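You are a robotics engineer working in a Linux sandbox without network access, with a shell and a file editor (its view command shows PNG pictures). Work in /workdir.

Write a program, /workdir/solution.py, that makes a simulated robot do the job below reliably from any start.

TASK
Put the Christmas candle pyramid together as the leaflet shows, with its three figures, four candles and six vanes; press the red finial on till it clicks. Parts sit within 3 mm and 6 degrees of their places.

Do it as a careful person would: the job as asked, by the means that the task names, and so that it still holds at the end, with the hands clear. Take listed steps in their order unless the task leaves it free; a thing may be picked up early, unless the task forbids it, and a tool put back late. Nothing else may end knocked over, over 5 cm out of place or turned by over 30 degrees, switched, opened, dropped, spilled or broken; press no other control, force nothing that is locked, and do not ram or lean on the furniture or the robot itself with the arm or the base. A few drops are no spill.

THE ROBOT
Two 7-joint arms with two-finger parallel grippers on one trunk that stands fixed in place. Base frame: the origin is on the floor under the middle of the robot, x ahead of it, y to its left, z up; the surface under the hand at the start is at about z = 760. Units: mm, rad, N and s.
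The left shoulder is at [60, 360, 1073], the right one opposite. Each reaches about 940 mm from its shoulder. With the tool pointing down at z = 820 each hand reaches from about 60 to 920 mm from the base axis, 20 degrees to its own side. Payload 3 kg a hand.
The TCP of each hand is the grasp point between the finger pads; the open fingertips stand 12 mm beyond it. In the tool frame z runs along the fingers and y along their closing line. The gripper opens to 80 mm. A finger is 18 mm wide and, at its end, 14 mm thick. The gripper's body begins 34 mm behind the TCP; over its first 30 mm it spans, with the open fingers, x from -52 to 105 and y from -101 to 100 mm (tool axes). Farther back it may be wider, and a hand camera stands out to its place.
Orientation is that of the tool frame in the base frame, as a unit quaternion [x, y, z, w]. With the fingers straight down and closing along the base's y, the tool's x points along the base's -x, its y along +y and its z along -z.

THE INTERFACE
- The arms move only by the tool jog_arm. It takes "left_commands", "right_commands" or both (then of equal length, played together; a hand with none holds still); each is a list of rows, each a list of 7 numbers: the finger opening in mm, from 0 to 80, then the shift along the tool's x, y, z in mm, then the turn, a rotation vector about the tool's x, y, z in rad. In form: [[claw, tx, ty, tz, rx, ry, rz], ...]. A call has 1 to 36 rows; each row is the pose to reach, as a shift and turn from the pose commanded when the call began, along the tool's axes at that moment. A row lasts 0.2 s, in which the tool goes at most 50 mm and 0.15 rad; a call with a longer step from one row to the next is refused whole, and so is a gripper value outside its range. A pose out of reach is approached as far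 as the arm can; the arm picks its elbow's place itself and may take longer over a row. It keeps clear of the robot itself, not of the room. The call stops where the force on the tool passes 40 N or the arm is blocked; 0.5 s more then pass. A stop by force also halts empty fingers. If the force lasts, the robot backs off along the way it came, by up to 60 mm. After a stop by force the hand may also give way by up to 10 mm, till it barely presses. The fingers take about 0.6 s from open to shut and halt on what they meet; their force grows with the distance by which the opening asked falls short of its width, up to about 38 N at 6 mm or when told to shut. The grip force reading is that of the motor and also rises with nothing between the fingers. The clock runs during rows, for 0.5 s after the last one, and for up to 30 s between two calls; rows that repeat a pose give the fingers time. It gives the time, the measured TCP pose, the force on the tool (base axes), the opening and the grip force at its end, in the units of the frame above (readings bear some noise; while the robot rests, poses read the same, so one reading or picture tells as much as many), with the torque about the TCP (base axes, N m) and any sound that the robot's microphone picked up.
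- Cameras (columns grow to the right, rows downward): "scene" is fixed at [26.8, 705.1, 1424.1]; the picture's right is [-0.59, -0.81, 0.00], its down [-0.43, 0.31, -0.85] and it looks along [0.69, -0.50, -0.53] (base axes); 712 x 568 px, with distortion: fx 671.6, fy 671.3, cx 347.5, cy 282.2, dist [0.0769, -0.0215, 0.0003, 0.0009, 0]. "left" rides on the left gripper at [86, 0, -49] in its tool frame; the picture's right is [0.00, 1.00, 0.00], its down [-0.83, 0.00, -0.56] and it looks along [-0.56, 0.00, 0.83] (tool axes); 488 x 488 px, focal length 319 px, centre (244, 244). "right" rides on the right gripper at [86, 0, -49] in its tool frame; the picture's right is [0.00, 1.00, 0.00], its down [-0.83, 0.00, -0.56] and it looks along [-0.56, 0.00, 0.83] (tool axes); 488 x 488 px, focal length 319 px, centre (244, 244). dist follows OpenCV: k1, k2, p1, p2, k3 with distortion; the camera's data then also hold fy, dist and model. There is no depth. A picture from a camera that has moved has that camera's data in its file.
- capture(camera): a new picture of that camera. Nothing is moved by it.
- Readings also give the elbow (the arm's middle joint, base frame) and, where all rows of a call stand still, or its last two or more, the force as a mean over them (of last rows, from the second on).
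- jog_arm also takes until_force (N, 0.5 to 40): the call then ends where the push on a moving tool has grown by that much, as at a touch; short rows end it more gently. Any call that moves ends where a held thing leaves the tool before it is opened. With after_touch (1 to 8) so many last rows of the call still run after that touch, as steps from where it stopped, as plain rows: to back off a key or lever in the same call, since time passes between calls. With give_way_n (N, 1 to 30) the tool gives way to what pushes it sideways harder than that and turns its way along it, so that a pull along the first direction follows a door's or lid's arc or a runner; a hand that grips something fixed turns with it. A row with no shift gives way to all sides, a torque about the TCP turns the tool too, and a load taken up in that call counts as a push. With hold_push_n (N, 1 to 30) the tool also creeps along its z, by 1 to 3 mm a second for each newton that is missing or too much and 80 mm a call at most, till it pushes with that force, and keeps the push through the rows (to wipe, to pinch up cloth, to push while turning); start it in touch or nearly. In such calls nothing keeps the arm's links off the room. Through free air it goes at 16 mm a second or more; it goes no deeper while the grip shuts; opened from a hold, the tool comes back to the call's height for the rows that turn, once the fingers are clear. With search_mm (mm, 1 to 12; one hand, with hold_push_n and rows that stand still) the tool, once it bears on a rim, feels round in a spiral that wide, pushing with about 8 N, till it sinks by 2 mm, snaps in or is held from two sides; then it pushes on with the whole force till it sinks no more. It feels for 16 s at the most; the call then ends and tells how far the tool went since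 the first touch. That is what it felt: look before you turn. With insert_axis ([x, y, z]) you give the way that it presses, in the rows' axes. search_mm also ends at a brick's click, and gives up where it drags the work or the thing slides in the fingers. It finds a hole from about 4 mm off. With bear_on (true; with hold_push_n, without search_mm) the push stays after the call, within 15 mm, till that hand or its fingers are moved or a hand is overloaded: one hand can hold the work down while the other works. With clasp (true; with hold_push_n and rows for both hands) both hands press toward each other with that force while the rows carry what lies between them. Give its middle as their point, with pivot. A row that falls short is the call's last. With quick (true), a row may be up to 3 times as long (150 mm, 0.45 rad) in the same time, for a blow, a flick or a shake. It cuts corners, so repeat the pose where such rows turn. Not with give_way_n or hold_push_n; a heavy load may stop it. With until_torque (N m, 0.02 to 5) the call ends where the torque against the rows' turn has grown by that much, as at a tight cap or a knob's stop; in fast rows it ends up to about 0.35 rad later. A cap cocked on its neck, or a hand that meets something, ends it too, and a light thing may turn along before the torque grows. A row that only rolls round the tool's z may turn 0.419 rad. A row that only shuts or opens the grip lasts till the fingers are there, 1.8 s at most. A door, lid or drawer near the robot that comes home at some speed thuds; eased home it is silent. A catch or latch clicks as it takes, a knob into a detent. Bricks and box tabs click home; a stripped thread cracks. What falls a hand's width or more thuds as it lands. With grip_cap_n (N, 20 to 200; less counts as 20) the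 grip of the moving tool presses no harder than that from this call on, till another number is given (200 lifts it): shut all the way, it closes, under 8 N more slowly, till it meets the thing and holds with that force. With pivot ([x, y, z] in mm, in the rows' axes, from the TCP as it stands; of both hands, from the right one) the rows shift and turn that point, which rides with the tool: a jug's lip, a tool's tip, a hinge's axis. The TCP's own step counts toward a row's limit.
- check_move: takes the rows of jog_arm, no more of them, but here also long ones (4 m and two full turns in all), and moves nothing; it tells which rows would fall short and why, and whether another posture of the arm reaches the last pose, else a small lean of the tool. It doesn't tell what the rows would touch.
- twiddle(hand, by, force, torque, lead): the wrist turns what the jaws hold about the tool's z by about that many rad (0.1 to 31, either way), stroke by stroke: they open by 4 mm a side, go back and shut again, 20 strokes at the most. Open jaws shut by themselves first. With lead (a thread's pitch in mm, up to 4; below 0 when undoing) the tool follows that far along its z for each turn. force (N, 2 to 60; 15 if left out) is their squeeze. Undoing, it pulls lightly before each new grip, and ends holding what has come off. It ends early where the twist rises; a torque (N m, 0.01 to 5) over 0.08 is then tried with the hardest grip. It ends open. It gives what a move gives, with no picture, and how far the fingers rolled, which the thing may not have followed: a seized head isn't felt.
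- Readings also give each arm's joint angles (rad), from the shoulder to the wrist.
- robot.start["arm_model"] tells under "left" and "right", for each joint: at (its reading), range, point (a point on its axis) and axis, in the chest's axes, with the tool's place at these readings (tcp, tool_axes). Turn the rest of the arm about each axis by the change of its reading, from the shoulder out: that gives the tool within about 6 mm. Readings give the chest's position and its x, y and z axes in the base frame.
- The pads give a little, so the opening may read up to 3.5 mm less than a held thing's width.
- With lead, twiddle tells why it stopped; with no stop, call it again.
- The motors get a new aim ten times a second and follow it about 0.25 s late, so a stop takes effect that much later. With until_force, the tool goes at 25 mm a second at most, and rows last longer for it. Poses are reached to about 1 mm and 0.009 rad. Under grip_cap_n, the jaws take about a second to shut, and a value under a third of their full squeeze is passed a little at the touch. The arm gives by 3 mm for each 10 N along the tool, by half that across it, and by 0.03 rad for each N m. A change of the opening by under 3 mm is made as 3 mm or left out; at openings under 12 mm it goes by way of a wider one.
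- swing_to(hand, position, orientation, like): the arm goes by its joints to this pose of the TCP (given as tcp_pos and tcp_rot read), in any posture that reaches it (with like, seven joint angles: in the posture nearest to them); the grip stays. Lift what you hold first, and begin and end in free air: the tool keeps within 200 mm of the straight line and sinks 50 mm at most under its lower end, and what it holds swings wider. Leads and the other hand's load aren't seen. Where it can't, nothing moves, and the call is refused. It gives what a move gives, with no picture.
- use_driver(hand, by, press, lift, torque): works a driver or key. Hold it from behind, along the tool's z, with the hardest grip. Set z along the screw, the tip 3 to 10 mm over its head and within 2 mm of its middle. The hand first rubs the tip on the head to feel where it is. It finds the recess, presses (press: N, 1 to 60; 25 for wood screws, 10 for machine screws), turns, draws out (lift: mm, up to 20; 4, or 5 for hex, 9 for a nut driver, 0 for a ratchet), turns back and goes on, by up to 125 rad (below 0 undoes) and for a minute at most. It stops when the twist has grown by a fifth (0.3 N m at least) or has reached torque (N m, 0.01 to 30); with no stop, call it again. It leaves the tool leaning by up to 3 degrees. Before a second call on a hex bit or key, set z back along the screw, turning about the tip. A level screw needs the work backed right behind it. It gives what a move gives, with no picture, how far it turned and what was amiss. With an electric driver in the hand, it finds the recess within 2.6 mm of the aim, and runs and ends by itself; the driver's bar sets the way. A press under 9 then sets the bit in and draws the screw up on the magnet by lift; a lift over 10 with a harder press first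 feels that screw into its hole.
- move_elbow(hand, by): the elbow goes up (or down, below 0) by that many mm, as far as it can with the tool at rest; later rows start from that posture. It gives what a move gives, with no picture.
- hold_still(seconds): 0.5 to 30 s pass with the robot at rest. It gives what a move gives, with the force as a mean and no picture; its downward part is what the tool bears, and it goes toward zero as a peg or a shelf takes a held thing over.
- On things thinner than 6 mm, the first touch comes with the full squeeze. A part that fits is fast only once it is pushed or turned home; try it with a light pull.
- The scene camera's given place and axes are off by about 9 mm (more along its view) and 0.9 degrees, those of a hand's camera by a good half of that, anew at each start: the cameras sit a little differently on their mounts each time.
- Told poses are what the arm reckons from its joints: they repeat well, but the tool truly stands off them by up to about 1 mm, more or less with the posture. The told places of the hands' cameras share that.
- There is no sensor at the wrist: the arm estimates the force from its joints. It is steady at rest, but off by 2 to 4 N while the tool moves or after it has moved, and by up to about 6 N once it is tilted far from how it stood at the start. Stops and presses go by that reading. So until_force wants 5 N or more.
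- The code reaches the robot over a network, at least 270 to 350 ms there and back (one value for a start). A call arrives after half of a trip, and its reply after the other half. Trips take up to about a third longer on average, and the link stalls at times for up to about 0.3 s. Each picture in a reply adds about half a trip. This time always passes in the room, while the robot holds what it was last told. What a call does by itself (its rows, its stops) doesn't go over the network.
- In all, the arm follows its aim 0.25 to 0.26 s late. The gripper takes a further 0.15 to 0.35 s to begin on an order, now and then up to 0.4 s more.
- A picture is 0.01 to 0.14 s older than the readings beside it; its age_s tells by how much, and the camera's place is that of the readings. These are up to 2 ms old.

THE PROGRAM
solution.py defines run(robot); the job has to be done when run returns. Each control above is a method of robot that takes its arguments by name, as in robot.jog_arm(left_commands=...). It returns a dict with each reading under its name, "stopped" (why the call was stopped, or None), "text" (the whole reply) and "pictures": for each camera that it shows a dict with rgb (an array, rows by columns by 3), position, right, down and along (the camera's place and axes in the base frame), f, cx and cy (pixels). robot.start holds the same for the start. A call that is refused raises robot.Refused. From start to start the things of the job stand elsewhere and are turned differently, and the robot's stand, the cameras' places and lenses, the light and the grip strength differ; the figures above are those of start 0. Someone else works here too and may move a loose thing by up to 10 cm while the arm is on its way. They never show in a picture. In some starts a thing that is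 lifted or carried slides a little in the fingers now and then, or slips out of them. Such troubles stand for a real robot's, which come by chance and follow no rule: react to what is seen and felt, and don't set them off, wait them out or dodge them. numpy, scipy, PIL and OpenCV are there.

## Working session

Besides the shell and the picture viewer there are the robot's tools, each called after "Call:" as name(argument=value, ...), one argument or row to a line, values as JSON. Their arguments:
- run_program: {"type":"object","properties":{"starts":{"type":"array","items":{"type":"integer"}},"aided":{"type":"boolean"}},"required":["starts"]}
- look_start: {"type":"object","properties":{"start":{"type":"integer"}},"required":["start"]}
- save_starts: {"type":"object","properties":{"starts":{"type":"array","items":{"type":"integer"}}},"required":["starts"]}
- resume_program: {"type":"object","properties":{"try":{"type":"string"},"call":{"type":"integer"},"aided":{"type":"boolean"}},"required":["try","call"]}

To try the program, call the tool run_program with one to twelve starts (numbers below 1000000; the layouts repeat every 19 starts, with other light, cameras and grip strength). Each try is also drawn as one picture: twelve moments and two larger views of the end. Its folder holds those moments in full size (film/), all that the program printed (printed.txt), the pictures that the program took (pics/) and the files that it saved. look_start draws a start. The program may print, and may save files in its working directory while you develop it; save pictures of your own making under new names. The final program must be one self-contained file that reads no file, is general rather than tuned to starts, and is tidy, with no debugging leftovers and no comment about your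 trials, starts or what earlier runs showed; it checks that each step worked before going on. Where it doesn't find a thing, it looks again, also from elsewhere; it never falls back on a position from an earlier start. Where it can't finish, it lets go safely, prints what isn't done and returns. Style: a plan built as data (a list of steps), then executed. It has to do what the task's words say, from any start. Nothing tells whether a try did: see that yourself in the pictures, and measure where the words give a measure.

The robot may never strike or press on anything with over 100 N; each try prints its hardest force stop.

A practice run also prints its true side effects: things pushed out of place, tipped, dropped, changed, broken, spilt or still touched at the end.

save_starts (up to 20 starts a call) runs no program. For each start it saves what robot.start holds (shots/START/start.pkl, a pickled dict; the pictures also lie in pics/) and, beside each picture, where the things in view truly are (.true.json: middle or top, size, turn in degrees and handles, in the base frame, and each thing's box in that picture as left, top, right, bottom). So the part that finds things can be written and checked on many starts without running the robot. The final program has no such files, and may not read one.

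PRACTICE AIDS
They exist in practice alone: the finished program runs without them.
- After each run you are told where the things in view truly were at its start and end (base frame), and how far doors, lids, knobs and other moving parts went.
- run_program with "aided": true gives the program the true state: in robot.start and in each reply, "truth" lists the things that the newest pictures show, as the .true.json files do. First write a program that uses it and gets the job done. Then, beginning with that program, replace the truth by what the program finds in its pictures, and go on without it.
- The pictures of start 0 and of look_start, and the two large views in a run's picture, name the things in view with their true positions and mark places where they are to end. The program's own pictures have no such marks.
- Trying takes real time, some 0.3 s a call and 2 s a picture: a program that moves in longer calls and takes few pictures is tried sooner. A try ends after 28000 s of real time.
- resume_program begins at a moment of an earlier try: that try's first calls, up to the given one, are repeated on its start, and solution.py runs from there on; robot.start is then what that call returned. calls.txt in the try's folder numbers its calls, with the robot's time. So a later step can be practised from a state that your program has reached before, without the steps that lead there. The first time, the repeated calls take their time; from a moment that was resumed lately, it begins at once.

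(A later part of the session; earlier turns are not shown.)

```bash
cd /workdir && cat src/a_geom.py src/c_parts.py
```

```text
import contextlib
import functools
import heapq
import itertools

import cv2
import numpy as np
from scipy.spatial import ConvexHull, cKDTree
from scipy.spatial.transform import Rotation

# ---------------------------------------------------------------- poses (4 x 4, mm; angles in degrees)

UP = np.array([0.0, 0.0, 1.0])


def shift(x=0.0, y=0.0, z=0.0):
    pose = np.eye(4)
    pose[:3, 3] = x, y, z
    return pose


def turn(axis, degrees):
    pose = np.eye(4)
    i, j = {'x': (1, 2), 'y': (2, 0), 'z': (0, 1)}[axis]
    c, s = np.cos(np.radians(degrees)), np.sin(np.radians(degrees))
    pose[i, i], pose[i, j], pose[j, i], pose[j, j] = c, -s, s, c
    return pose


def pose_of(rotation, position):
    pose = np.eye(4)
    pose[:3, :3], pose[:3, 3] = rotation, position
    return pose


def from_vector(vector):
    """The pose for a shift and a rotation vector (rad)."""
    return pose_of(cv2.Rodrigues(np.array(vector[3:], float))[0], vector[:3])


def to_vector(pose):
    return np.r_[pose[:3, 3], Rotation.from_matrix(pose[:3, :3]).as_rotvec()]


def inv(pose):
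    return pose_of(pose[:3, :3].T, -pose[:3, :3].T @ pose[:3, 3])


def apply(pose, points):
    points = np.asarray(points, float)
    return (pose[:3, :3] @ points.reshape(-1, 3).T + pose[:3, 3:]).T.reshape(points.shape)


def unit(vectors):
    return vectors / np.maximum(np.linalg.norm(vectors, axis=-1, keepdims=True), 1e-9)


def yaw_of(pose):
    return np.degrees(np.arctan2(pose[1, 0], pose[0, 0]))


def tilt_of(pose):
    return np.degrees(np.arccos(np.clip(pose[2, 2], -1, 1)))


def angle_between(a, b):
    return np.degrees(np.arccos(np.clip((np.sum(a[:3, :3] * b[:3, :3]) - 1) / 2, -1, 1)))


def distance(a, b):
    return np.linalg.norm(a[:3, 3] - b[:3, 3])


# ---------------------------------------------------------------- shapes

class Shape:
    """A rigid thing: its edges, to match with pictures, and convex solids, to hide things and keep clear of.

    An edge is a row of its two ends, the normals of its two faces and whether it is a crease."""

    def __init__(self, edges=(), solids=()):
        self.edges = np.array(edges, float).reshape(-1, 13)
        self.solids = [np.array(solid, float) for solid in solids]
        self._planes = None

    def __add__(self, other):
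        return Shape(np.vstack([self.edges, other.edges]), self.solids + other.solids)

    def at(self, pose):
        e, rotation = self.edges, pose[:3, :3].T
        edges = np.c_[apply(pose, e[:, :3]), apply(pose, e[:, 3:6]), e[:, 6:9] @ rotation, e[:, 9:12] @ rotation,
                      e[:, 12]]
        return Shape(edges, [apply(pose, solid) for solid in self.solids])

    def copies(self, poses):
        return sum((self.at(pose) for pose in poses), Shape())

    def _prepare(self):
        if self._planes is None:
            groups = [np.unique(ConvexHull(solid).equations.round(5), axis=0) for solid in self.solids]
            self._planes = np.vstack(groups)
            self._starts = np.cumsum([0] + [len(group) for group in groups[:-1]])
            self.corners = np.vstack(self.solids)
            self.low, self.high = self.corners.min(0), self.corners.max(0)
            self.middle, self.radius = (self.low + self.high) / 2, np.linalg.norm(self.high - self.low) / 2
        return self

    def hides(self, eye, points, grow):
        """Which of the points does the shape, grown by so many mm, hide from the eye?"""
        self._prepare()
        hidden = np.zeros(len(points), bool)
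        rays = points - eye
        along = np.clip((rays @ (self.middle - eye)) / (rays * rays).sum(1), 0, 1)
        near = np.linalg.norm(eye + along[:, None] * rays - self.middle, axis=1) < self.radius + 2
        if near.any():
            rate = rays[near] @ self._planes[:, :3].T
            cut = (grow - self._planes[:, :3] @ eye - self._planes[:, 3]) / np.where(rate == 0, 1e-9, rate)
            enter = np.maximum.reduceat(np.where(rate < 0, cut, 0), self._starts, axis=1)
            leave = np.minimum.reduceat(np.where(rate >= 0, cut, 1), self._starts, axis=1)
            hidden[near] = (enter < np.minimum(leave, 1)).any(1)
        return hidden

    def gap(self, points, reach=np.inf):
        """About how far each point is from the shape, below 0 inside; beyond the reach only roughly."""
        self._prepare()
        x, y, z = (np.abs(points[:, k] - self.middle[k]) - (self.high[k] - self.middle[k]) for k in range(3))
        gaps = np.maximum(np.maximum(x, y), z)
        near = gaps < reach
        if near.any():
            heights = self._planes[:, :3] @ points[near].T + self._planes[:, 3:]
            gaps[near] = np.min([group.max(0) for group in np.split(heights, self._starts[1:])], axis=0)
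        return gaps

    @functools.lru_cache(maxsize=200)
    def skin(self, spacing):
        """Points all over the surface, about so far apart."""
        corners, others = [], []
        for solid in self.solids:
            corners.append(solid)
            for triangle in solid[ConvexHull(solid).simplices]:
                steps = int(2 * np.ptp(triangle, axis=0).max() / spacing) + 1
                i, j = np.tril_indices(steps + 1)
                others.append(np.c_[steps - i, i - j, j] @ triangle / steps)
        points = np.vstack(corners + others)
        points = points[np.sort(np.unique(np.round(points / spacing), axis=0, return_index=True)[1])]
        return points[self.gap(points) > -0.5]


def circle(radius, sides=32):
    angles = 2 * np.pi * np.arange(sides) / sides
    return radius * np.c_[np.cos(angles), np.sin(angles)]


def rectangle(length, width, corner=0.0):
    signs = [(1, 1), (-1, 1), (-1, -1), (1, -1)]
    if not corner:
        return np.array(signs) * [length / 2, width / 2]
    arcs = circle(corner, 24)
    return np.array([np.multiply(sign, [length / 2 - corner, width / 2 - corner]) + arcs[(6 * k + i) % 24]
                     for k, sign in enumerate(signs) for i in range(7)])


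def at_height(outline, z):
    return np.c_[outline, np.full(len(outline), z)]


def edge_rows(start, end, normal_a, normal_b):
    normal_a, normal_b = np.broadcast_to(normal_a, start.shape), np.broadcast_to(normal_b, start.shape)
    return np.c_[start, end, normal_a, normal_b, (normal_a * normal_b).sum(1) < np.cos(np.radians(35))]


def loft(rings):
    """A body through level rings that run counter-clockwise; rings that go down again line a bore."""
    rings = np.array(rings, float)
    after = np.roll(rings, -1, axis=1)
    sides = unit(np.cross(after[1:] - rings[:-1], rings[1:] - after[:-1]))
    faces = [-UP] + list(sides) + [UP]
    edges = [edge_rows(rings[k], after[k], faces[k], faces[k + 1]) for k in range(len(rings))]
    edges += [edge_rows(rings[k], rings[k + 1], sides[k], np.roll(sides[k], 1, axis=0)) for k in range(len(sides))]
    solids = [np.vstack(rings[k:k + 2]) for k in range(len(sides)) if rings[k + 1, 0, 2] > rings[k, 0, 2]]
    return Shape(np.vstack(edges), solids)


def lathe(profile, sides=32):
    return loft([at_height(circle(radius, sides), z) for radius, z in profile])


def prism(outline, low, high):
    return loft([at_height(outline, low), at_height(outline, high)])


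def box(x0, x1, y0, y1, z0, z1):
    return prism(rectangle(x1 - x0, y1 - y0) + [(x0 + x1) / 2, (y0 + y1) / 2], z0, z1)


def hole(outline, z, facing=1):
    """The rim of a hole in a level face."""
    ring = at_height(outline, z)
    edges = edge_rows(ring, np.roll(ring, -1, axis=0), facing * UP, facing * UP)
    edges[:, 12] = 1
    return Shape(edges)


def around(count, radius, first=0.0, z=0.0):
    return [turn('z', first + 360 * k / count) @ shift(radius, 0, z) for k in range(count)]


# ---------------------------------------------------------------- the kit, each part upright in its own frame

TABLE = 760.0


class Kind:
    """A sort of thing: its shape, the colours at some of its points, how it can rest, and how it can be gripped.

    likenesses are the turns that leave it looking the same, and spins those that it may have in its seat; heights
    are those over the table at which it may rest. It stands firmly upright unless it is tippy."""

    def __init__(self, name, shape, marks, rests=(np.eye(4),), spins=(np.eye(4),), grips=(), heights=(0, 10),
                 border=(), likenesses=None, clamps=(), tippy=False):
        self.name, self.shape, self.spins, self.grips, self.heights = name, shape, list(spins), list(grips), heights
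        self.likenesses, self.round = likenesses or self.spins, len(spins) >= len(ROUND)
        self.marks = [(colour, np.array(points, float).reshape(-1, 3)) for colour, points in marks]
        self.rests = [shift(0, 0, -apply(rest, shape._prepare().corners)[:, 2].min()) @ rest for rest in rests]
        self.border, self.tippy = border, tippy
        self.clamps = list(clamps) + list(dict.fromkeys(grip.clamp for grip in grips))
        self.colours = {colour for colours, _ in marks for colour in colours.split()}


class Clamp:
    """A place where the pads can close on a part, along a frame's y, and how far askew they may meet it."""

    def __init__(self, frame, width, skew=20.0, cost=0.0):
        self.frame, self.width, self.skew, self.cost = frame, width, skew, cost


class Grip:
    """The tool's pose in a part's frame, the part's width between the pads, and how much the grip is disliked.

    settled is that pose once the pads have squared the part up."""

    def __init__(self, pose, width, cost=0.0, settled=None, clamp=None):
        self.pose, self.width, self.cost, self.clamp = pose, width, cost, clamp
        self.settled = pose if settled is None else settled


def pinches(frame, width, tilts, cost=0.0, turns=(0,), offsets=(0,), skew=20.0):
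    """Grips that close along the frame's y, with the pads' middle at its origin or short of it by an offset."""
    grips = []
    for yaw in turns:
        clamp = Clamp(frame @ turn('z', yaw), width, skew, cost) if yaw != 180 else clamp
        grips += [Grip(frame @ turn('z', yaw) @ turn('y', 180 + tilt) @ shift(0, 0, -3.5 - offset), width,
                       cost + abs(tilt) / 60 + offset / 4, clamp=clamp) for tilt in tilts for offset in offsets]
    return grips


class Thing:
    """A thing of some kind, on its parent (another thing or a hand) or else loose in the room.

    Pictures may correct its pose by its slack, along and about the axes of its pivot."""

    def __init__(self, kind, pose):
        self.kind, self.shape = kind, kind.shape._prepare()
        self.put(None, pose)

    def put(self, parent, pose, pivot=None, slack=(2, 2, 0.6, 1.5, 1.5, 3)):
        pivot = shift(*apply(pose, self.shape.middle)) if pivot is None else pivot
        self.parent, self.slack = parent, slack
        self.play, self.rest = Guess(inv(parent.pose) @ pivot if parent else pivot), Guess(inv(pivot) @ pose)

    @property
    def chain(self):
        return (self.parent.chain if self.parent else []) + [self.play, self.rest]

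    @property
    def pose(self):
        return chained(self.chain)

    @property
    def middle(self):
        return apply(self.pose, self.shape.middle)


def plate(outline, low, high):
    """A flat piece of which only the upper rim shows well."""
    return Shape([], prism(outline, low, high).solids) + hole(outline, high)


def mirrored(half):
    return np.array([(x, -y) for x, y in half] + half[::-1], float)


def ring_of(count, radius, first=0.0, z=0.0):
    return [pose[:3, 3] for pose in around(count, radius, first, z)]


def axis_points(*heights):
    return [(0, 0, z) for z in heights]


UPRIGHT, LYING, UPTURNED = np.eye(4), turn('y', 90), turn('x', 180)
ROUND = around(36, 0)
SLIGHT, STEEP = range(-40, 41, 10), range(-90, 91, 10)

CUPS = around(4, 93.5, 45, 19)
PILLAR_HOLES = around(2, 78, 0, 18)
RECESSES = around(3, 40, -90, 11)
SLOTS = around(6, 30, 0, 17)
BLADE, FLAT = shift(0, 0, 11.6) @ turn('x', 30), turn('x', 90) @ turn('y', 90)
FOOT = lathe([(13, 0), (13, 8)], 24)
PILLAR_HALF = [(3.8, 0), (5, 1.2), (5, 11), (10, 11), (10, 22), (6.6, 27), (7.8, 36), (7.8, 62), (7, 72)]
BEAR_SIDE = np.array([(-13.2, 8), (-7.5, 8), (-6.3, 15), (2.3, 15), (3.2, 8), (8.3, 8), (9, 19.5), (16.5, 21.3),
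                      (17.5, 23.5), (11.5, 31), (3.8, 32), (-10.5, 31), (-15, 27), (-15.8, 18.5)])
BEAR_BODY = Shape(prism(BEAR_SIDE, -6, 6).edges, [prism(BEAR_SIDE[piece], -6, 6).solids[0] for piece in (
    [0, 1, 2, 13], [3, 4, 5, 6], [2, 3, 6, 9, 10, 11, 12, 13], [6, 7, 8, 9])])
BOARD = turn('y', 27.8)

MAT = Kind('mat', plate(rectangle(269.6, 319.8, 16.2), 0, 10),
           [('grey', at_height(np.vstack([rectangle(250, 300), rectangle(258, 120), rectangle(100, 308)]), 10))],
           spins=around(2, 0), heights=(0,))
LEAFLET = Kind('leaflet', box(0, 3, -210.5, 210.5, 0, 297).at(BOARD),
               [('grey white', apply(BOARD, [(0, y, 7) for y in (0, -205, -100, 100, 205)]
                                    + [(0, y, z) for y in (-206, 206) for z in (50, 100)]))], heights=(0,),
               border=[(-6, y, 0) for y in (-150, -75, 0, 75, 150)] + [(2, y, 5) for y in (-222, 222)])
PIN_RACK = Kind('pin rack', prism(rectangle(30.3, 304), 0, 13.5),
                [('pale', [(x, y, 13.5) for x in (-11, 11) for y in range(-148, 149, 37)])],
                spins=around(2, 0), heights=(10,))
VANE_RACK = Kind('vane rack', prism(rectangle(28, 301), 0, 15.5),
                 [('brown', [(x, y, 15.5) for x in (-10, 10) for y in (-146, -102, -51, 0, 51, 102, 146)])],
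                 spins=around(2, 0), heights=(10,))
BASE = Kind('base', plate(circle(115, 96), 0, 18) + hole(circle(5.3), 0).copies(PILLAR_HOLES)
            + lathe([(16.1, 18), (16.1, 22), (7.3, 22), (6.3, 21), (6.3, 18)])
            + lathe([(16.9, -1), (16.9, 0), (10.5, 0), (10.5, 14), (8.6, 14), (7.4, 12.8), (7.4, 0)]).copies(CUPS),
            [('brass', ring_of(4, 11, 0, 21)), ('brass', ring_of(4, 105, 45, 21) + ring_of(4, 82, 45, 21)),
             ('dark', ring_of(2, 78, 0, 18))], spins=around(2, 0), heights=(0,))
TURNTABLE = Kind('turntable', lathe([(60.1, 0), (60.1, 11)], 64) + hole(circle(13.45), 0).copies(RECESSES)
                 + lathe([(11.5, 11), (11.5, 30), (7.4, 30), (6.4, 29), (6.4, 11)]) + hole(circle(6.4), 0, -1),
                 [('dark', axis_points(29)), ('white', ring_of(12, 56, 0, 11))], likenesses=around(3, 0),
                 grips=pinches(shift(0, 0, 22), 23, SLIGHT, turns=range(0, 360, 15)))
SPINDLE = Kind('spindle', lathe([(4.8, 0), (6, 1.2), (6, 172), (4, 172), (4, 207), (3, 208)], 24),
               [('brass', axis_points(100, 20, 45, 70, 130, 165, 185, 204))], [UPRIGHT, LYING], ROUND,
               pinches(shift(0, 0, 183), 8, SLIGHT) + pinches(shift(0, 0, 155), 12, STEEP)
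               + pinches(shift(0, 0, 100), 12, STEEP, 0.5), tippy=True)
SPRUCE = Kind('spruce', FOOT + lathe([(14.1, 13), (9.7, 29), (12.1, 29), (7, 44), (9.1, 44), (0.7, 66)], 24),
              [('green', axis_points(32, 46, 58) + ring_of(4, 9, 0, 19))], [UPRIGHT, turn('y', 92)], ROUND,
              pinches(shift(0, 0, 32), 23.5, STEEP) + pinches(shift(0, 0, 17.5), 27.5, STEEP, 0.5))
BEAR = Kind('bear', FOOT + BEAR_BODY.at(turn('x', 90)),
            [('brown', [(x, 0, z) for x, z in ((-3, 22), (-10, 26), (6, 26), (14, 24))]),
             ('brown table', [(x, 0, 29) for x in (0, -10, 9)]),
             ('pale', [(x, y, 6) for x in (0, -5, 5) for y in (-10, 10)]),
             ('pale', [(x, y, 6) for x in (0, -5, 5) for y in (-10, 10)])],
            [UPRIGHT, turn('x', 105), turn('x', -105)],
            grips=pinches(shift(-2, 0, 23), 12, STEEP, turns=(0, 180))
            + pinches(shift(0.9, 0, 24), 33.2, range(-60, 61, 10), 1.0, turns=(90, 270))
            + pinches(shift(0, 0, 3) @ turn('z', 90), 26, range(60, 301, 15), 0.5, turns=(0, 180)))
PILLAR = Kind('pillar', lathe(PILLAR_HALF + [(9, 76)] + [(radius, 152 - z) for radius, z in PILLAR_HALF[::-1]], 24),
              [('pale', axis_points(76, 18, 45, 105, 135, 148))], [UPRIGHT, LYING],
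              ROUND + [spin @ shift(0, 0, 152) @ UPTURNED for spin in ROUND],
              pinches(shift(0, 0, 135.5), 20, SLIGHT) + pinches(shift(0, 0, 103), 15.5, STEEP),
              heights=(0, 13), tippy=True)
BEAM = Kind('beam', prism(rectangle(188.5, 28, 12), 0, 12) + sum(
    (hole(circle(6.6), z, facing) + hole(circle(5.4), z, facing).copies(around(2, 78))
     for z, facing in ((12, 1), (0, -1))), Shape()),
    [('dark', [(x, 0, 12) for x in (0, -78, 78)]),
     ('brown', [(x, y, 12) for x in (-88, -55, -20, 20, 55, 88) for y in (-8, 8)])],
    spins=around(2, 0) + [spin @ shift(0, 0, 12) @ UPTURNED for spin in around(2, 0)], heights=(0, 5, 10),
    grips=sum((pinches(shift(x, 0, 11), 28, SLIGHT, abs(x) / 50) for x in range(-60, 61, 15)), []))
CANDLE = Kind('candle', lathe([(7, 0), (7, 68), (2, 75)], 24) + Shape([], box(-1, 1, -1, 1, 75, 83).solids),
              [('red', axis_points(40, 17, 28, 55, 70))], [UPRIGHT, LYING], ROUND,
              pinches(shift(0, 0, 58), 14, STEEP, offsets=(0, 4)) + pinches(shift(0, 0, 34), 14, STEEP, 0.5)
              + pinches(shift(0, 0, 64), 14, (-80, 80), 1.0, turns=(0, 2.5, 5, 7.5), offsets=(5.3,)))
HUB = Kind('hub', lathe([(42.1, 0), (42.1, 17)], 48) + lathe([(10, 17), (10, 26)]) + hole(circle(4.2), 26)
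           + hole(circle(4.2), 0, -1) + hole(rectangle(12.4, 6.5), 0).copies(SLOTS),
           [('dark', ring_of(6, 30, 0, 17)), ('brown', ring_of(6, 37, 30, 17) + ring_of(6, 18, 0, 17))],
           spins=around(6, 0), heights=(0, 5, 10),
           grips=pinches(shift(0, 0, 28), 20, SLIGHT, turns=range(0, 60, 15))
           + pinches(shift(30, 0, 8.5) @ FLAT, 17, (-30, 0, 30), 2.0, turns=(0, 180)))
VANE = Kind('vane', box(-7.7, 10.8, -5.95, 5.95, 0, 18.1) + box(-5.85, 5.85, -2.9, 2.9, -14.7, 0)
            + prism(mirrored([(10.8, 5.5), (63.5, 18.4), (69.5, 18.15), (74.5, 14.4), (78.4, 9.5), (81.4, 3)]),
                    -0.95, 0.95).at(BLADE),
            [('pale', [(1.5, 0, 12), (-5, 0, 15), (-4, 0, 3), (0, 0, -11)]),
             ('pale', apply(BLADE, [(25, 0, 0), (45, -9, 0), (45, 9, 0), (65, -13, 0), (65, 13, 0), (77, 0, 0)]))],
            [UPRIGHT] + [turn('y', -8) @ turn('x', roll) for roll in (90, -90)] + [turn('x', 160), turn('x', -30)],
            grips=pinches(shift(0.5, 0, 11.5), 11.9, STEEP, turns=(0, 180))
            + sum((pinches(shift(0, 0, 1.7) @ turn('x', roll), 32.8, range(-50, 51, 10), turns=(0, 180),
                           offsets=(3.5, 5.5)) for roll in (90, -90)), [])
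            + pinches(BLADE @ shift(48) @ FLAT, 1.9, (0,), turns=(0, 180))
            + pinches(BLADE @ shift(58) @ FLAT, 1.9, range(-120, 121, 15), 0.5, (0, 180)),
            clamps=[Clamp(BLADE @ shift(x, y) @ FLAT, 1.9, 40, 0.3 + abs(y) / 20) for x, y in (
                (26, 0), (42, -5), (42, 5), (60, -9), (60, 9), (71, 0))] + [Clamp(BLADE @ shift(66.5), 36.6, 11, 1.5)],
            tippy=True)
FINIAL = Kind('finial', lathe([(9.45, 0), (9.45, 20), (4.5, 28), (1, 36)], 24) + hole(circle(4), 0, -1),
              [('red', axis_points(12, 22, 30) + ring_of(4, 6, 0, 4))],
              [LYING, turn('y', 60), turn('y', 112), UPRIGHT], ROUND,
              pinches(shift(0, 0, 18), 18.9, range(-60, 61, 10))
              + sum((pinches(shift(0, 0, z) @ turn('y', side), 18.9, range(-50, 51, 10), 0.5, offsets=(1.5,))
                     for z in (-2, 8) for side in (90, -90)), []),
              clamps=[Clamp(shift(0, 0, 18) @ turn('x', 90), 36, 10, 2.0)], tippy=True)
```

```bash
cd /workdir && cat src/b_fit.py src/d_find.py
```

```text
# ---------------------------------------------------------------- matching shapes with pictures

class Guess:
    """A pose that pictures may correct: how far off it may be, along and about its own axes (mm, degrees)."""

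    def __init__(self, pose, spread=None):
        self.pose = pose.copy()
        self.trust(spread)

    def trust(self, spread):
        self.prior = self.pose.copy()
        self.spread = None
        if spread is not None:
            spread = np.repeat(spread, 6 // len(spread)).astype(float)
            self.spread = np.r_[spread[:3], np.radians(spread[3:])]
        return self


def chained(chain):
    pose = np.eye(4)
    for guess in chain:
        pose = pose @ guess.pose
    return pose


class Picture:
    """A hand camera's picture; chain leads from the base frame to the camera.

    hands and covers are what may be in its way, each as a shape and its chain; cast is its colour cast."""

    def __init__(self, data, chain, hands=(), covers=(), cast=(0, 0, 0)):
        self.rgb = cv2.GaussianBlur(np.asarray(data['rgb'], np.float32), (0, 0), 0.6)
        self.focal, self.centre = data['f'], np.array([data['cx'], data['cy']]) - 0.5
        self.size = np.array(self.rgb.shape[1::-1])
        self.chain, self.hands, self.covers, self.cast = list(chain), list(hands), list(covers), cast

    @property
    def pose(self):
        return chained(self.chain)

    def pixels(self, seen):
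        """Where points, given in the camera's frame, show."""
        return self.centre + self.focal * seen[..., :2] / np.maximum(seen[..., 2:], 1)

    def project(self, points):
        return self.pixels(apply(inv(self.pose), points))

    def on_level(self, pixels, z):
        pixels, pose = np.atleast_2d(pixels), self.pose
        rays = np.c_[(pixels - self.centre) / self.focal, np.ones(len(pixels))] @ pose[:3, :3].T
        return pose[:3, 3] + rays * (z - pose[2, 3]) / np.minimum(rays[:, 2:], -1e-3)

    def inside(self, pixels, margin=3):
        return ((pixels > margin) & (pixels < self.size - 1 - margin)).all(-1)

    def shows(self, point, within=np.inf):
        seen = apply(inv(self.pose), point)
        return 20 < seen[2] < within and self.inside(self.pixels(seen), 30)

    def sample(self, pixels, layer=None):
        pixels = np.asarray(pixels, np.float32)
        return cv2.remap(self.rgb if layer is None else layer, pixels[..., 0], pixels[..., 1], cv2.INTER_LINEAR,
                         borderMode=cv2.BORDER_REPLICATE)

    def covered(self, points, but=None):
        hidden, eye = np.zeros(len(points), bool), self.pose[:3, 3]
        for shape, chain in self.hands + self.covers:
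            if chain[-1] is not but:
                back = inv(chained(chain))
                hidden |= shape.hides(apply(back, eye), apply(back, points), 0.7)
        return hidden


def visible_edges(picture, shape, chain, most=400):
    """Points along the edges that show: in the shape's frame, as pixels, and the edges' normals in the picture."""
    placed = chained(chain)
    view = inv(picture.pose) @ placed
    eye, e = inv(view)[:3, 3], shape.edges
    sight = unit(eye - (e[:, :3] + e[:, 3:6]) / 2)
    facing_a, facing_b = (sight * e[:, 6:9]).sum(1), (sight * e[:, 9:12]).sum(1)
    e = e[((facing_a > 0) != (facing_b > 0)) | ((e[:, 12] > 0) & (np.minimum(facing_a, facing_b) > 0.1))]
    start, end = apply(view, e[:, :3]), apply(view, e[:, 3:6])
    run = picture.pixels(end) - picture.pixels(start)
    lengths = np.minimum(np.linalg.norm(run, axis=1), 600) * (np.minimum(start[:, 2], end[:, 2]) > 20)
    total = np.cumsum(np.r_[0, lengths])
    marks = np.arange(0.5, total[-1], max(2.0, total[-1] / most))
    which = np.searchsorted(total, marks, side='right') - 1
    points = e[which, :3] + ((marks - total[which]) / lengths[which])[:, None] * (e[which, 3:6] - e[which, :3])
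    pixels = picture.pixels(apply(view, points))
    normals = unit(run[which] @ [[0, 1.0], [-1.0, 0]])
    shows = picture.inside(pixels)
    if shape.solids:
        shows[shows] = ~shape.hides(eye, points[shows], -0.15)
    shows[shows] = ~picture.covered(apply(placed, points[shows]), chain[-1])
    return points[shows], pixels[shows], normals[shows]


def edge_offsets(picture, pixels, normals, reach):
    """How far along each normal the likeliest edge lies, and how clear it is (0 to 1)."""
    steps = np.arange(-np.ceil(reach) - 1.5, np.ceil(reach) + 1.6, 0.5)
    lines = pixels[:, None] + steps[:, None] * normals[:, None]
    along = (normals @ [[0, 1.0], [-1.0, 0]])[:, None]
    colours = (picture.sample(lines - along) + picture.sample(lines) + picture.sample(lines + along)) / 3
    slope = np.linalg.norm(colours[:, 2:] - colours[:, :-2], axis=2)
    before, here, after = slope[:, :-2], slope[:, 1:-1], slope[:, 2:]
    offsets = steps[2:-2] + 0.25 * (before - after) / np.minimum(before - 2 * here + after, -1e-6)
    contrast = here / (60 + colours[:, 2:-2].mean(2))
    clear = np.where((here > before) & (here >= after), contrast ** 2 / (contrast ** 2 + 0.06 ** 2), 0)
    best = np.argmax(np.minimum(contrast, 0.5) ** 0.3 * clear * np.exp(-(steps[2:-2] / reach) ** 2), axis=1)
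    rows = np.arange(len(pixels))
    return np.clip(offsets[rows, best], -reach - 1, reach + 1), clear[rows, best]


def rates(picture, chain, points, normals, columns):
    """How the edge points move along their normals with each guess that is free."""
    camera, world = picture.pose, apply(chained(chain), points)
    seen = apply(inv(camera), world)
    pull = np.c_[normals, -(normals * seen[:, :2]).sum(1) / seen[:, 2]] * picture.focal / seen[:, 2:]
    pull = pull @ camera[:3, :3].T
    table = np.zeros((len(points), 6 * len(columns)))
    for sign, links in ((1, chain), (-1, picture.chain)):
        pose = np.eye(4)
        for guess in links:
            pose = pose @ guess.pose
            if guess in columns:
                local = pull @ pose[:3, :3]
                table[:, columns[guess]:columns[guess] + 6] += sign * np.c_[
                    local, np.cross(apply(inv(pose), world), local)]
    return table


def fit(sightings, reaches=(4, 3, 2, 1.5, 1.5), most=400):
    """Corrects all free guesses till the shapes' edges lie on those in the pictures.

    A sighting is (picture, shape, chain). Gives the share of each one's edges that match, and their counts."""
    free = list({guess: 0 for picture, _, chain in sightings for guess in picture.chain + list(chain)
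                 if guess.spread is not None})
    columns = {guess: 6 * k for k, guess in enumerate(free)}
    stiffness = np.concatenate([guess.spread for guess in free] + [[]]) ** -2.0
    shares, counts = np.zeros(len(sightings)), np.zeros(len(sightings))
    for reach in reaches:
        tables, offsets, clears, owners = [], [], [], []
        for k, (picture, shape, chain) in enumerate(sightings):
            points, pixels, normals = visible_edges(picture, shape, chain, most)
            counts[k] = len(points)
            if len(points):
                offset, clear = edge_offsets(picture, pixels, normals, reach)
                tables.append(rates(picture, chain, points, normals, columns))
                offsets.append(offset), clears.append(clear), owners.append(np.full(len(points), k))
        if not tables:
            break
        table, offset, clear, owner = map(np.concatenate, (tables, offsets, clears, owners))
        strayed = np.concatenate([to_vector(inv(guess.prior) @ guess.pose) for guess in free] + [[]])
        step, miss = np.zeros(len(strayed)), offset
        for width in (reach, reach / 2, reach / 3, reach / 4) if free else ():
            weight = 2.0 * clear / (1 + (miss / width) ** 2) ** 2 / max(1.0, reach / 2) ** 2
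            step = np.linalg.solve(table.T @ (table * weight[:, None]) + np.diag(stiffness),
                                   table.T @ (weight * offset) - stiffness * strayed)
            miss = offset - table @ step
        for guess, column in columns.items():
            guess.pose = guess.pose @ from_vector(step[column:column + 6])
        shares = np.bincount(owner, clear * np.exp(-(miss / 0.9) ** 2), len(sightings)) / np.maximum(counts, 1)
    return shares, counts


# ---------------------------------------------------------------- finding things

SHADES = [  # the colour; log(red / green), log(blue / green) and log(green); their spreads
    ('table', (0.38, -0.42, 4.35), (0.04, 0.08, 0.25)), ('table', (0.31, -0.27, 4.55), (0.04, 0.07, 0.2)),
    ('table', (0.22, -0.13, 4.8), (0.05, 0.07, 0.2)),
    ('grey', (0.07, -0.06, 4.45), (0.045, 0.045, 0.35)), ('white', (-0.04, 0.04, 5.2), (0.04, 0.04, 0.3)),
    ('brown', (0.48, -0.34, 3.95), (0.06, 0.08, 0.3)), ('brown', (0.41, -0.24, 4.35), (0.05, 0.05, 0.22)),
    ('brown', (0.33, -0.14, 4.47), (0.05, 0.05, 0.2)),
    ('pale', (0.21, -0.35, 4.5), (0.045, 0.06, 0.3)), ('pale', (0.16, -0.27, 5.0), (0.04, 0.05, 0.22)),
    ('pale', (0.12, -0.19, 5.27), (0.04, 0.05, 0.16)),
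    ('brass', (0.30, -1.0, 4.3), (0.10, 0.28, 0.45)), ('dark', (0.50, -0.35, 2.5), (0.30, 0.30, 0.5)),
    ('red', (1.15, -0.05, 3.65), (0.32, 0.12, 0.5)), ('green', (-0.60, -0.40, 4.45), (0.18, 0.12, 0.5))]
CELL = 2.0
FACING = turn('z', -90)
SURE, LIKELY, DOUBTFUL = 0.7, 0.55, 0.35


def log_colours(rgb):
    logs = np.log(rgb + 4)
    return np.stack([logs[..., 0] - logs[..., 1], logs[..., 2] - logs[..., 1], logs[..., 1]], -1)


@functools.lru_cache(maxsize=48)
def colour_maps(picture):
    """For each colour, how likely each pixel has it (0 to 255). Dark is what is darker than all round it."""
    features = log_colours(picture.rgb) - np.float32(picture.cast)
    odds = np.stack([-0.5 * (((features - np.float32(mean)) / np.float32(spread)) ** 2).sum(-1)
                     - np.float32(np.log(np.prod(spread))) for _, mean, spread in SHADES])
    odds = np.exp(odds - odds.max(0))
    odds *= 255 / odds.sum(0)
    names = np.array([name for name, _, _ in SHADES])
    maps = {name: odds[names == name].sum(0) for name in set(names)}
    sunk = cv2.morphologyEx(np.log(picture.rgb[..., 0] + 8), cv2.MORPH_BLACKHAT, np.ones((27, 27), np.uint8))
    maps['dark'] = np.clip((sunk - 0.25) / 0.4, 0, 1) * 255
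    return {name: layer.astype(np.uint8) for name, layer in maps.items()}


def outline_mask(picture, things):
    """Where the things, each a shape and its chain, show in the picture."""
    mask = np.zeros(picture.rgb.shape[:2], np.uint8)
    for shape, chain in things:
        view = inv(picture.pose) @ chained(chain)
        for solid in shape.solids:
            seen = apply(view, solid)
            if seen[:, 2].max() > 20:
                pixels = np.clip(picture.pixels(np.c_[seen[:, :2], np.maximum(seen[:, 2], 5)]), -2e4, 2e4)
                cv2.fillConvexPoly(mask, cv2.convexHull(np.round(pixels).astype(np.int32)), 1)
    return cv2.dilate(mask, np.ones((3, 3), np.uint8))


class Evidence:
    """What several pictures say of the colour at points in space, leaving out what known things account for."""

    def __init__(self, pictures, known, low, high):
        self.known, self.low, self.maps, self.layers = known, np.array(low, float), {}, {}
        self.size = np.ceil((np.array(high) - low) / CELL).astype(int)
        spots = np.dstack(np.meshgrid(*[self.low[k] + CELL * np.arange(self.size[k]) for k in (0, 1)], TABLE + 10))
        weights = {}
        for picture in pictures:
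            seen = apply(inv(picture.pose), spots)
            weights[picture] = np.float32((seen[..., 2] > 30) * np.minimum(1, 330 / np.linalg.norm(seen, axis=-1)) ** 4)
            weights[picture][~picture.inside(picture.pixels(seen), -150)] = 0
        self.weights = {picture: weight for picture, weight in weights.items() if (weight > 0.3).mean() > 0.02}

    def told(self, picture, colours):
        """The picture's odds for the colours, and where it has a say."""
        if (picture, colours) not in self.maps:
            alike = [(thing.shape, thing.chain) for thing in self.known if thing.kind.colours & set(colours.split())]
            clear = 1 - outline_mask(picture, picture.hands + alike)
            self.maps[picture, colours] = np.dstack([sum(map(colour_maps(picture).get, colours.split())) * clear, 255 * clear])
        return self.maps[picture, colours]

    def layer(self, colours, level):
        """The evidence for the colours over a level plane."""
        if (colours, level) not in self.layers:
            total = np.zeros((*self.size[::-1], 2), np.float32)
            for picture, weight in self.weights.items():
                plane = inv(picture.pose)[:3] @ [[CELL, 0, self.low[0]], [0, CELL, self.low[1]],
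                                                 [0, 0, TABLE + 3.0 * level], [0, 0, 1]]
                lens = np.array([[picture.focal, 0, picture.centre[0]], [0, picture.focal, picture.centre[1]], [0, 0, 1]])
                total += weight[..., None] * cv2.warpPerspective(self.told(picture, colours), lens @ plane, tuple(self.size),
                                                                 flags=cv2.INTER_LINEAR | cv2.WARP_INVERSE_MAP)
            self.layers[colours, level] = (total[..., 0] + 5) / (total[..., 1] + 25)
        return self.layers[colours, level]

    def at(self, colours, spots, offset):
        """The evidence at a point's offset from each of the spots, which are (x, y)."""
        cells = np.clip(np.round((spots + offset[:2] - self.low) / CELL).astype(int), 0, self.size - 1)
        return self.layer(colours, round((offset[2] - TABLE) / 3))[cells[:, 1], cells[:, 0]]

    def score(self, groups, pose, spots):
        """How well the groups of points agree with the pictures, with the pose moved to each of the spots."""
        means = [np.mean([self.at(colours, spots, point) for point in apply(pose, points)], axis=0)
                 for colours, points in groups]
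        return np.mean(means[:-1], axis=0) - 0.7 * means[-1]


@functools.lru_cache(maxsize=None)
def template(kind, which):
    """A kind's marks for one of its rests, and last the points round it that should differ in colour."""
    rest, (colours, inner) = kind.rests[which], kind.marks[-1]
    if kind.border:
        return kind.marks + [(colours, np.array(kind.border, float))]
    inner, skin = apply(rest, inner), cKDTree(apply(rest, kind.shape.skin(max(2, kind.shape._prepare().radius / 40)))[:, :2])
    outer = []
    for point, way in itertools.product(inner, circle(1, 4)):
        steps = point[:2] + np.arange(2, 24)[:, None] * way
        outside = steps[skin.query(steps)[0] > 4.5]
        outer += [np.r_[step, point[2]] for step in outside[:1]]
    outer = np.array(outer or [inner.mean(0) + (2 * kind.shape.radius, 0, 0)])
    return kind.marks + [(colours, apply(inv(rest), outer[::len(outer) // 24 + 1]))]


def apart(kind, a, b):
    """How far two poses of a kind are from being the same, in mm at its corners."""
    corners = kind.shape._prepare().corners[::len(kind.shape.corners) // 12 + 1]
    moved = np.einsum('sij,pj->spi', (b @ np.array(kind.likenesses))[:, :3], np.c_[corners, np.ones(len(corners))])
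    return np.linalg.norm(moved - apply(a, corners), axis=2).max(1).min()


def proposals(kind, evidence, heights, most):
    """The poses at which the colours suit the kind best, at most so many for each of its rests."""
    found = []
    for which, height in itertools.product(range(len(kind.rests)), heights):
        groups, rest = template(kind, which), shift(0, 0, TABLE + height) @ kind.rests[which]
        anchor = apply(rest, groups[0][1][0])
        rest = shift(*-anchor[:2]) @ rest
        layer = evidence.layer(groups[0][0], round((anchor[2] - TABLE) / 3))
        stride = 1 + int(np.sqrt((layer > 0.25).sum() / 8000))
        spots = evidence.low + CELL * stride * np.argwhere(layer[::stride, ::stride] > 0.25)[:, ::-1]
        if not len(spots):
            continue
        repeats = sum(spin[2, 2] > 0 for spin in kind.likenesses) if rest[2, 2] > 0.99 else 1
        step = min(15.0, 180 / kind.shape.radius + 1)
        for yaw in np.arange(0, 360 / repeats - 1e-6, step):
            scores = evidence.score(groups, turn('z', yaw) @ rest, spots)
            for _ in range(8):
                best = scores.argmax()
                if scores[best] < 0.25:
                    break
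                found.append((scores[best], which, shift(*spots[best]) @ turn('z', yaw) @ rest))
                scores[np.linalg.norm(spots - spots[best], axis=1) < 14] = 0
    chosen = []
    for _, which, pose in sorted(found, key=lambda item: -item[0]):
        middle = apply(pose, kind.shape.middle)
        rivals = [other for rest, spot, other in chosen if rest == which and np.linalg.norm(spot - middle) < 30]
        if (len(rivals) < (8 if kind is TURNTABLE else 4) and sum(rest == which for rest, _, _ in chosen) < most
                and all(apart(kind, pose, other) > 8 for other in rivals)):
            chosen.append((which, middle, pose))
    return [(which, pose) for which, _, pose in chosen]


def match(shape, chain, pictures, reaches=(6, 5, 4, 3, 2, 1.5), most=120):
    """Fits the free guesses of a shape's chain to the pictures that show it best; gives the share that matches."""
    counts = [len(visible_edges(picture, shape, chain, 1000)[0]) for picture in pictures]
    best = [pictures[k] for k in np.argsort(counts)[::-1][:5] if counts[k] > 8]
    shares, counts = fit([(picture, shape, chain) for picture in best], reaches, most)
    return (shares @ counts) / (counts.sum() + 10)


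def grounded(kind, pose):
    """Takes out the error in height of a thing that rests on the table or a mat; what isn't a part lies level too."""
    if not kind.grips:
        return shift(*pose[:2, 3], TABLE + kind.heights[0]) @ turn('z', yaw_of(pose)) @ kind.rests[0]
    lowest = apply(pose, kind.shape.corners)[:, 2].min() - TABLE
    error = min((lowest - height for height in kind.heights if height != 5), key=abs)
    return shift(0, 0, -error) @ pose if abs(error) < 3.5 else pose


def settle(kind, pose, pictures):
    """Fits a thing first as resting level, then as free to lean; gives its pose and the share that matches."""
    middle = shift(*apply(pose, kind.shape.middle))
    chain = [Guess(middle, (8, 8, 2, 3, 3, 12)), Guess(inv(middle) @ pose)]
    share = match(kind.shape, chain, pictures, (7, 6, 5, 4))
    if share > 0.08:
        chain[0].trust((4, 8) if kind.grips else (4, 4, 1, 0.3, 0.3, 3))
        share = match(kind.shape, chain, pictures, (4, 3, 2, 1.5))
    return grounded(kind, chained(chain)), share


def overlap(a, b):
    return np.linalg.norm(a.middle - b.middle) < min(30, a.shape.radius)


def candidates(kind, pictures, known, low, high, count=1, heights=None):
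    """The likeliest new things of a kind between two corners (x, y), best first, each with its score."""
    margin = 2 * kind.shape.radius
    evidence = Evidence(pictures, known, np.subtract(low, margin), np.add(high, margin))
    found = []
    for which, pose in proposals(kind, evidence, heights or kind.heights, 6 + 2 * count):
        pose, share = settle(kind, pose, pictures)
        thing = Thing(kind, min((pose @ spin for spin in kind.likenesses), key=lambda pose: angle_between(pose, FACING)))
        thing.score = share + 0.5 * evidence.score(template(kind, which), pose, np.zeros((1, 2)))[0]
        if (thing.middle[:2] > low).all() and (thing.middle[:2] < high).all():
            found.append(thing)
    chosen = []
    for thing in sorted(found, key=lambda thing: -thing.score):
        if not any(overlap(thing, other) for other in chosen + [other for other in known if other.kind is kind]):
            chosen.append(thing)
    return chosen
```

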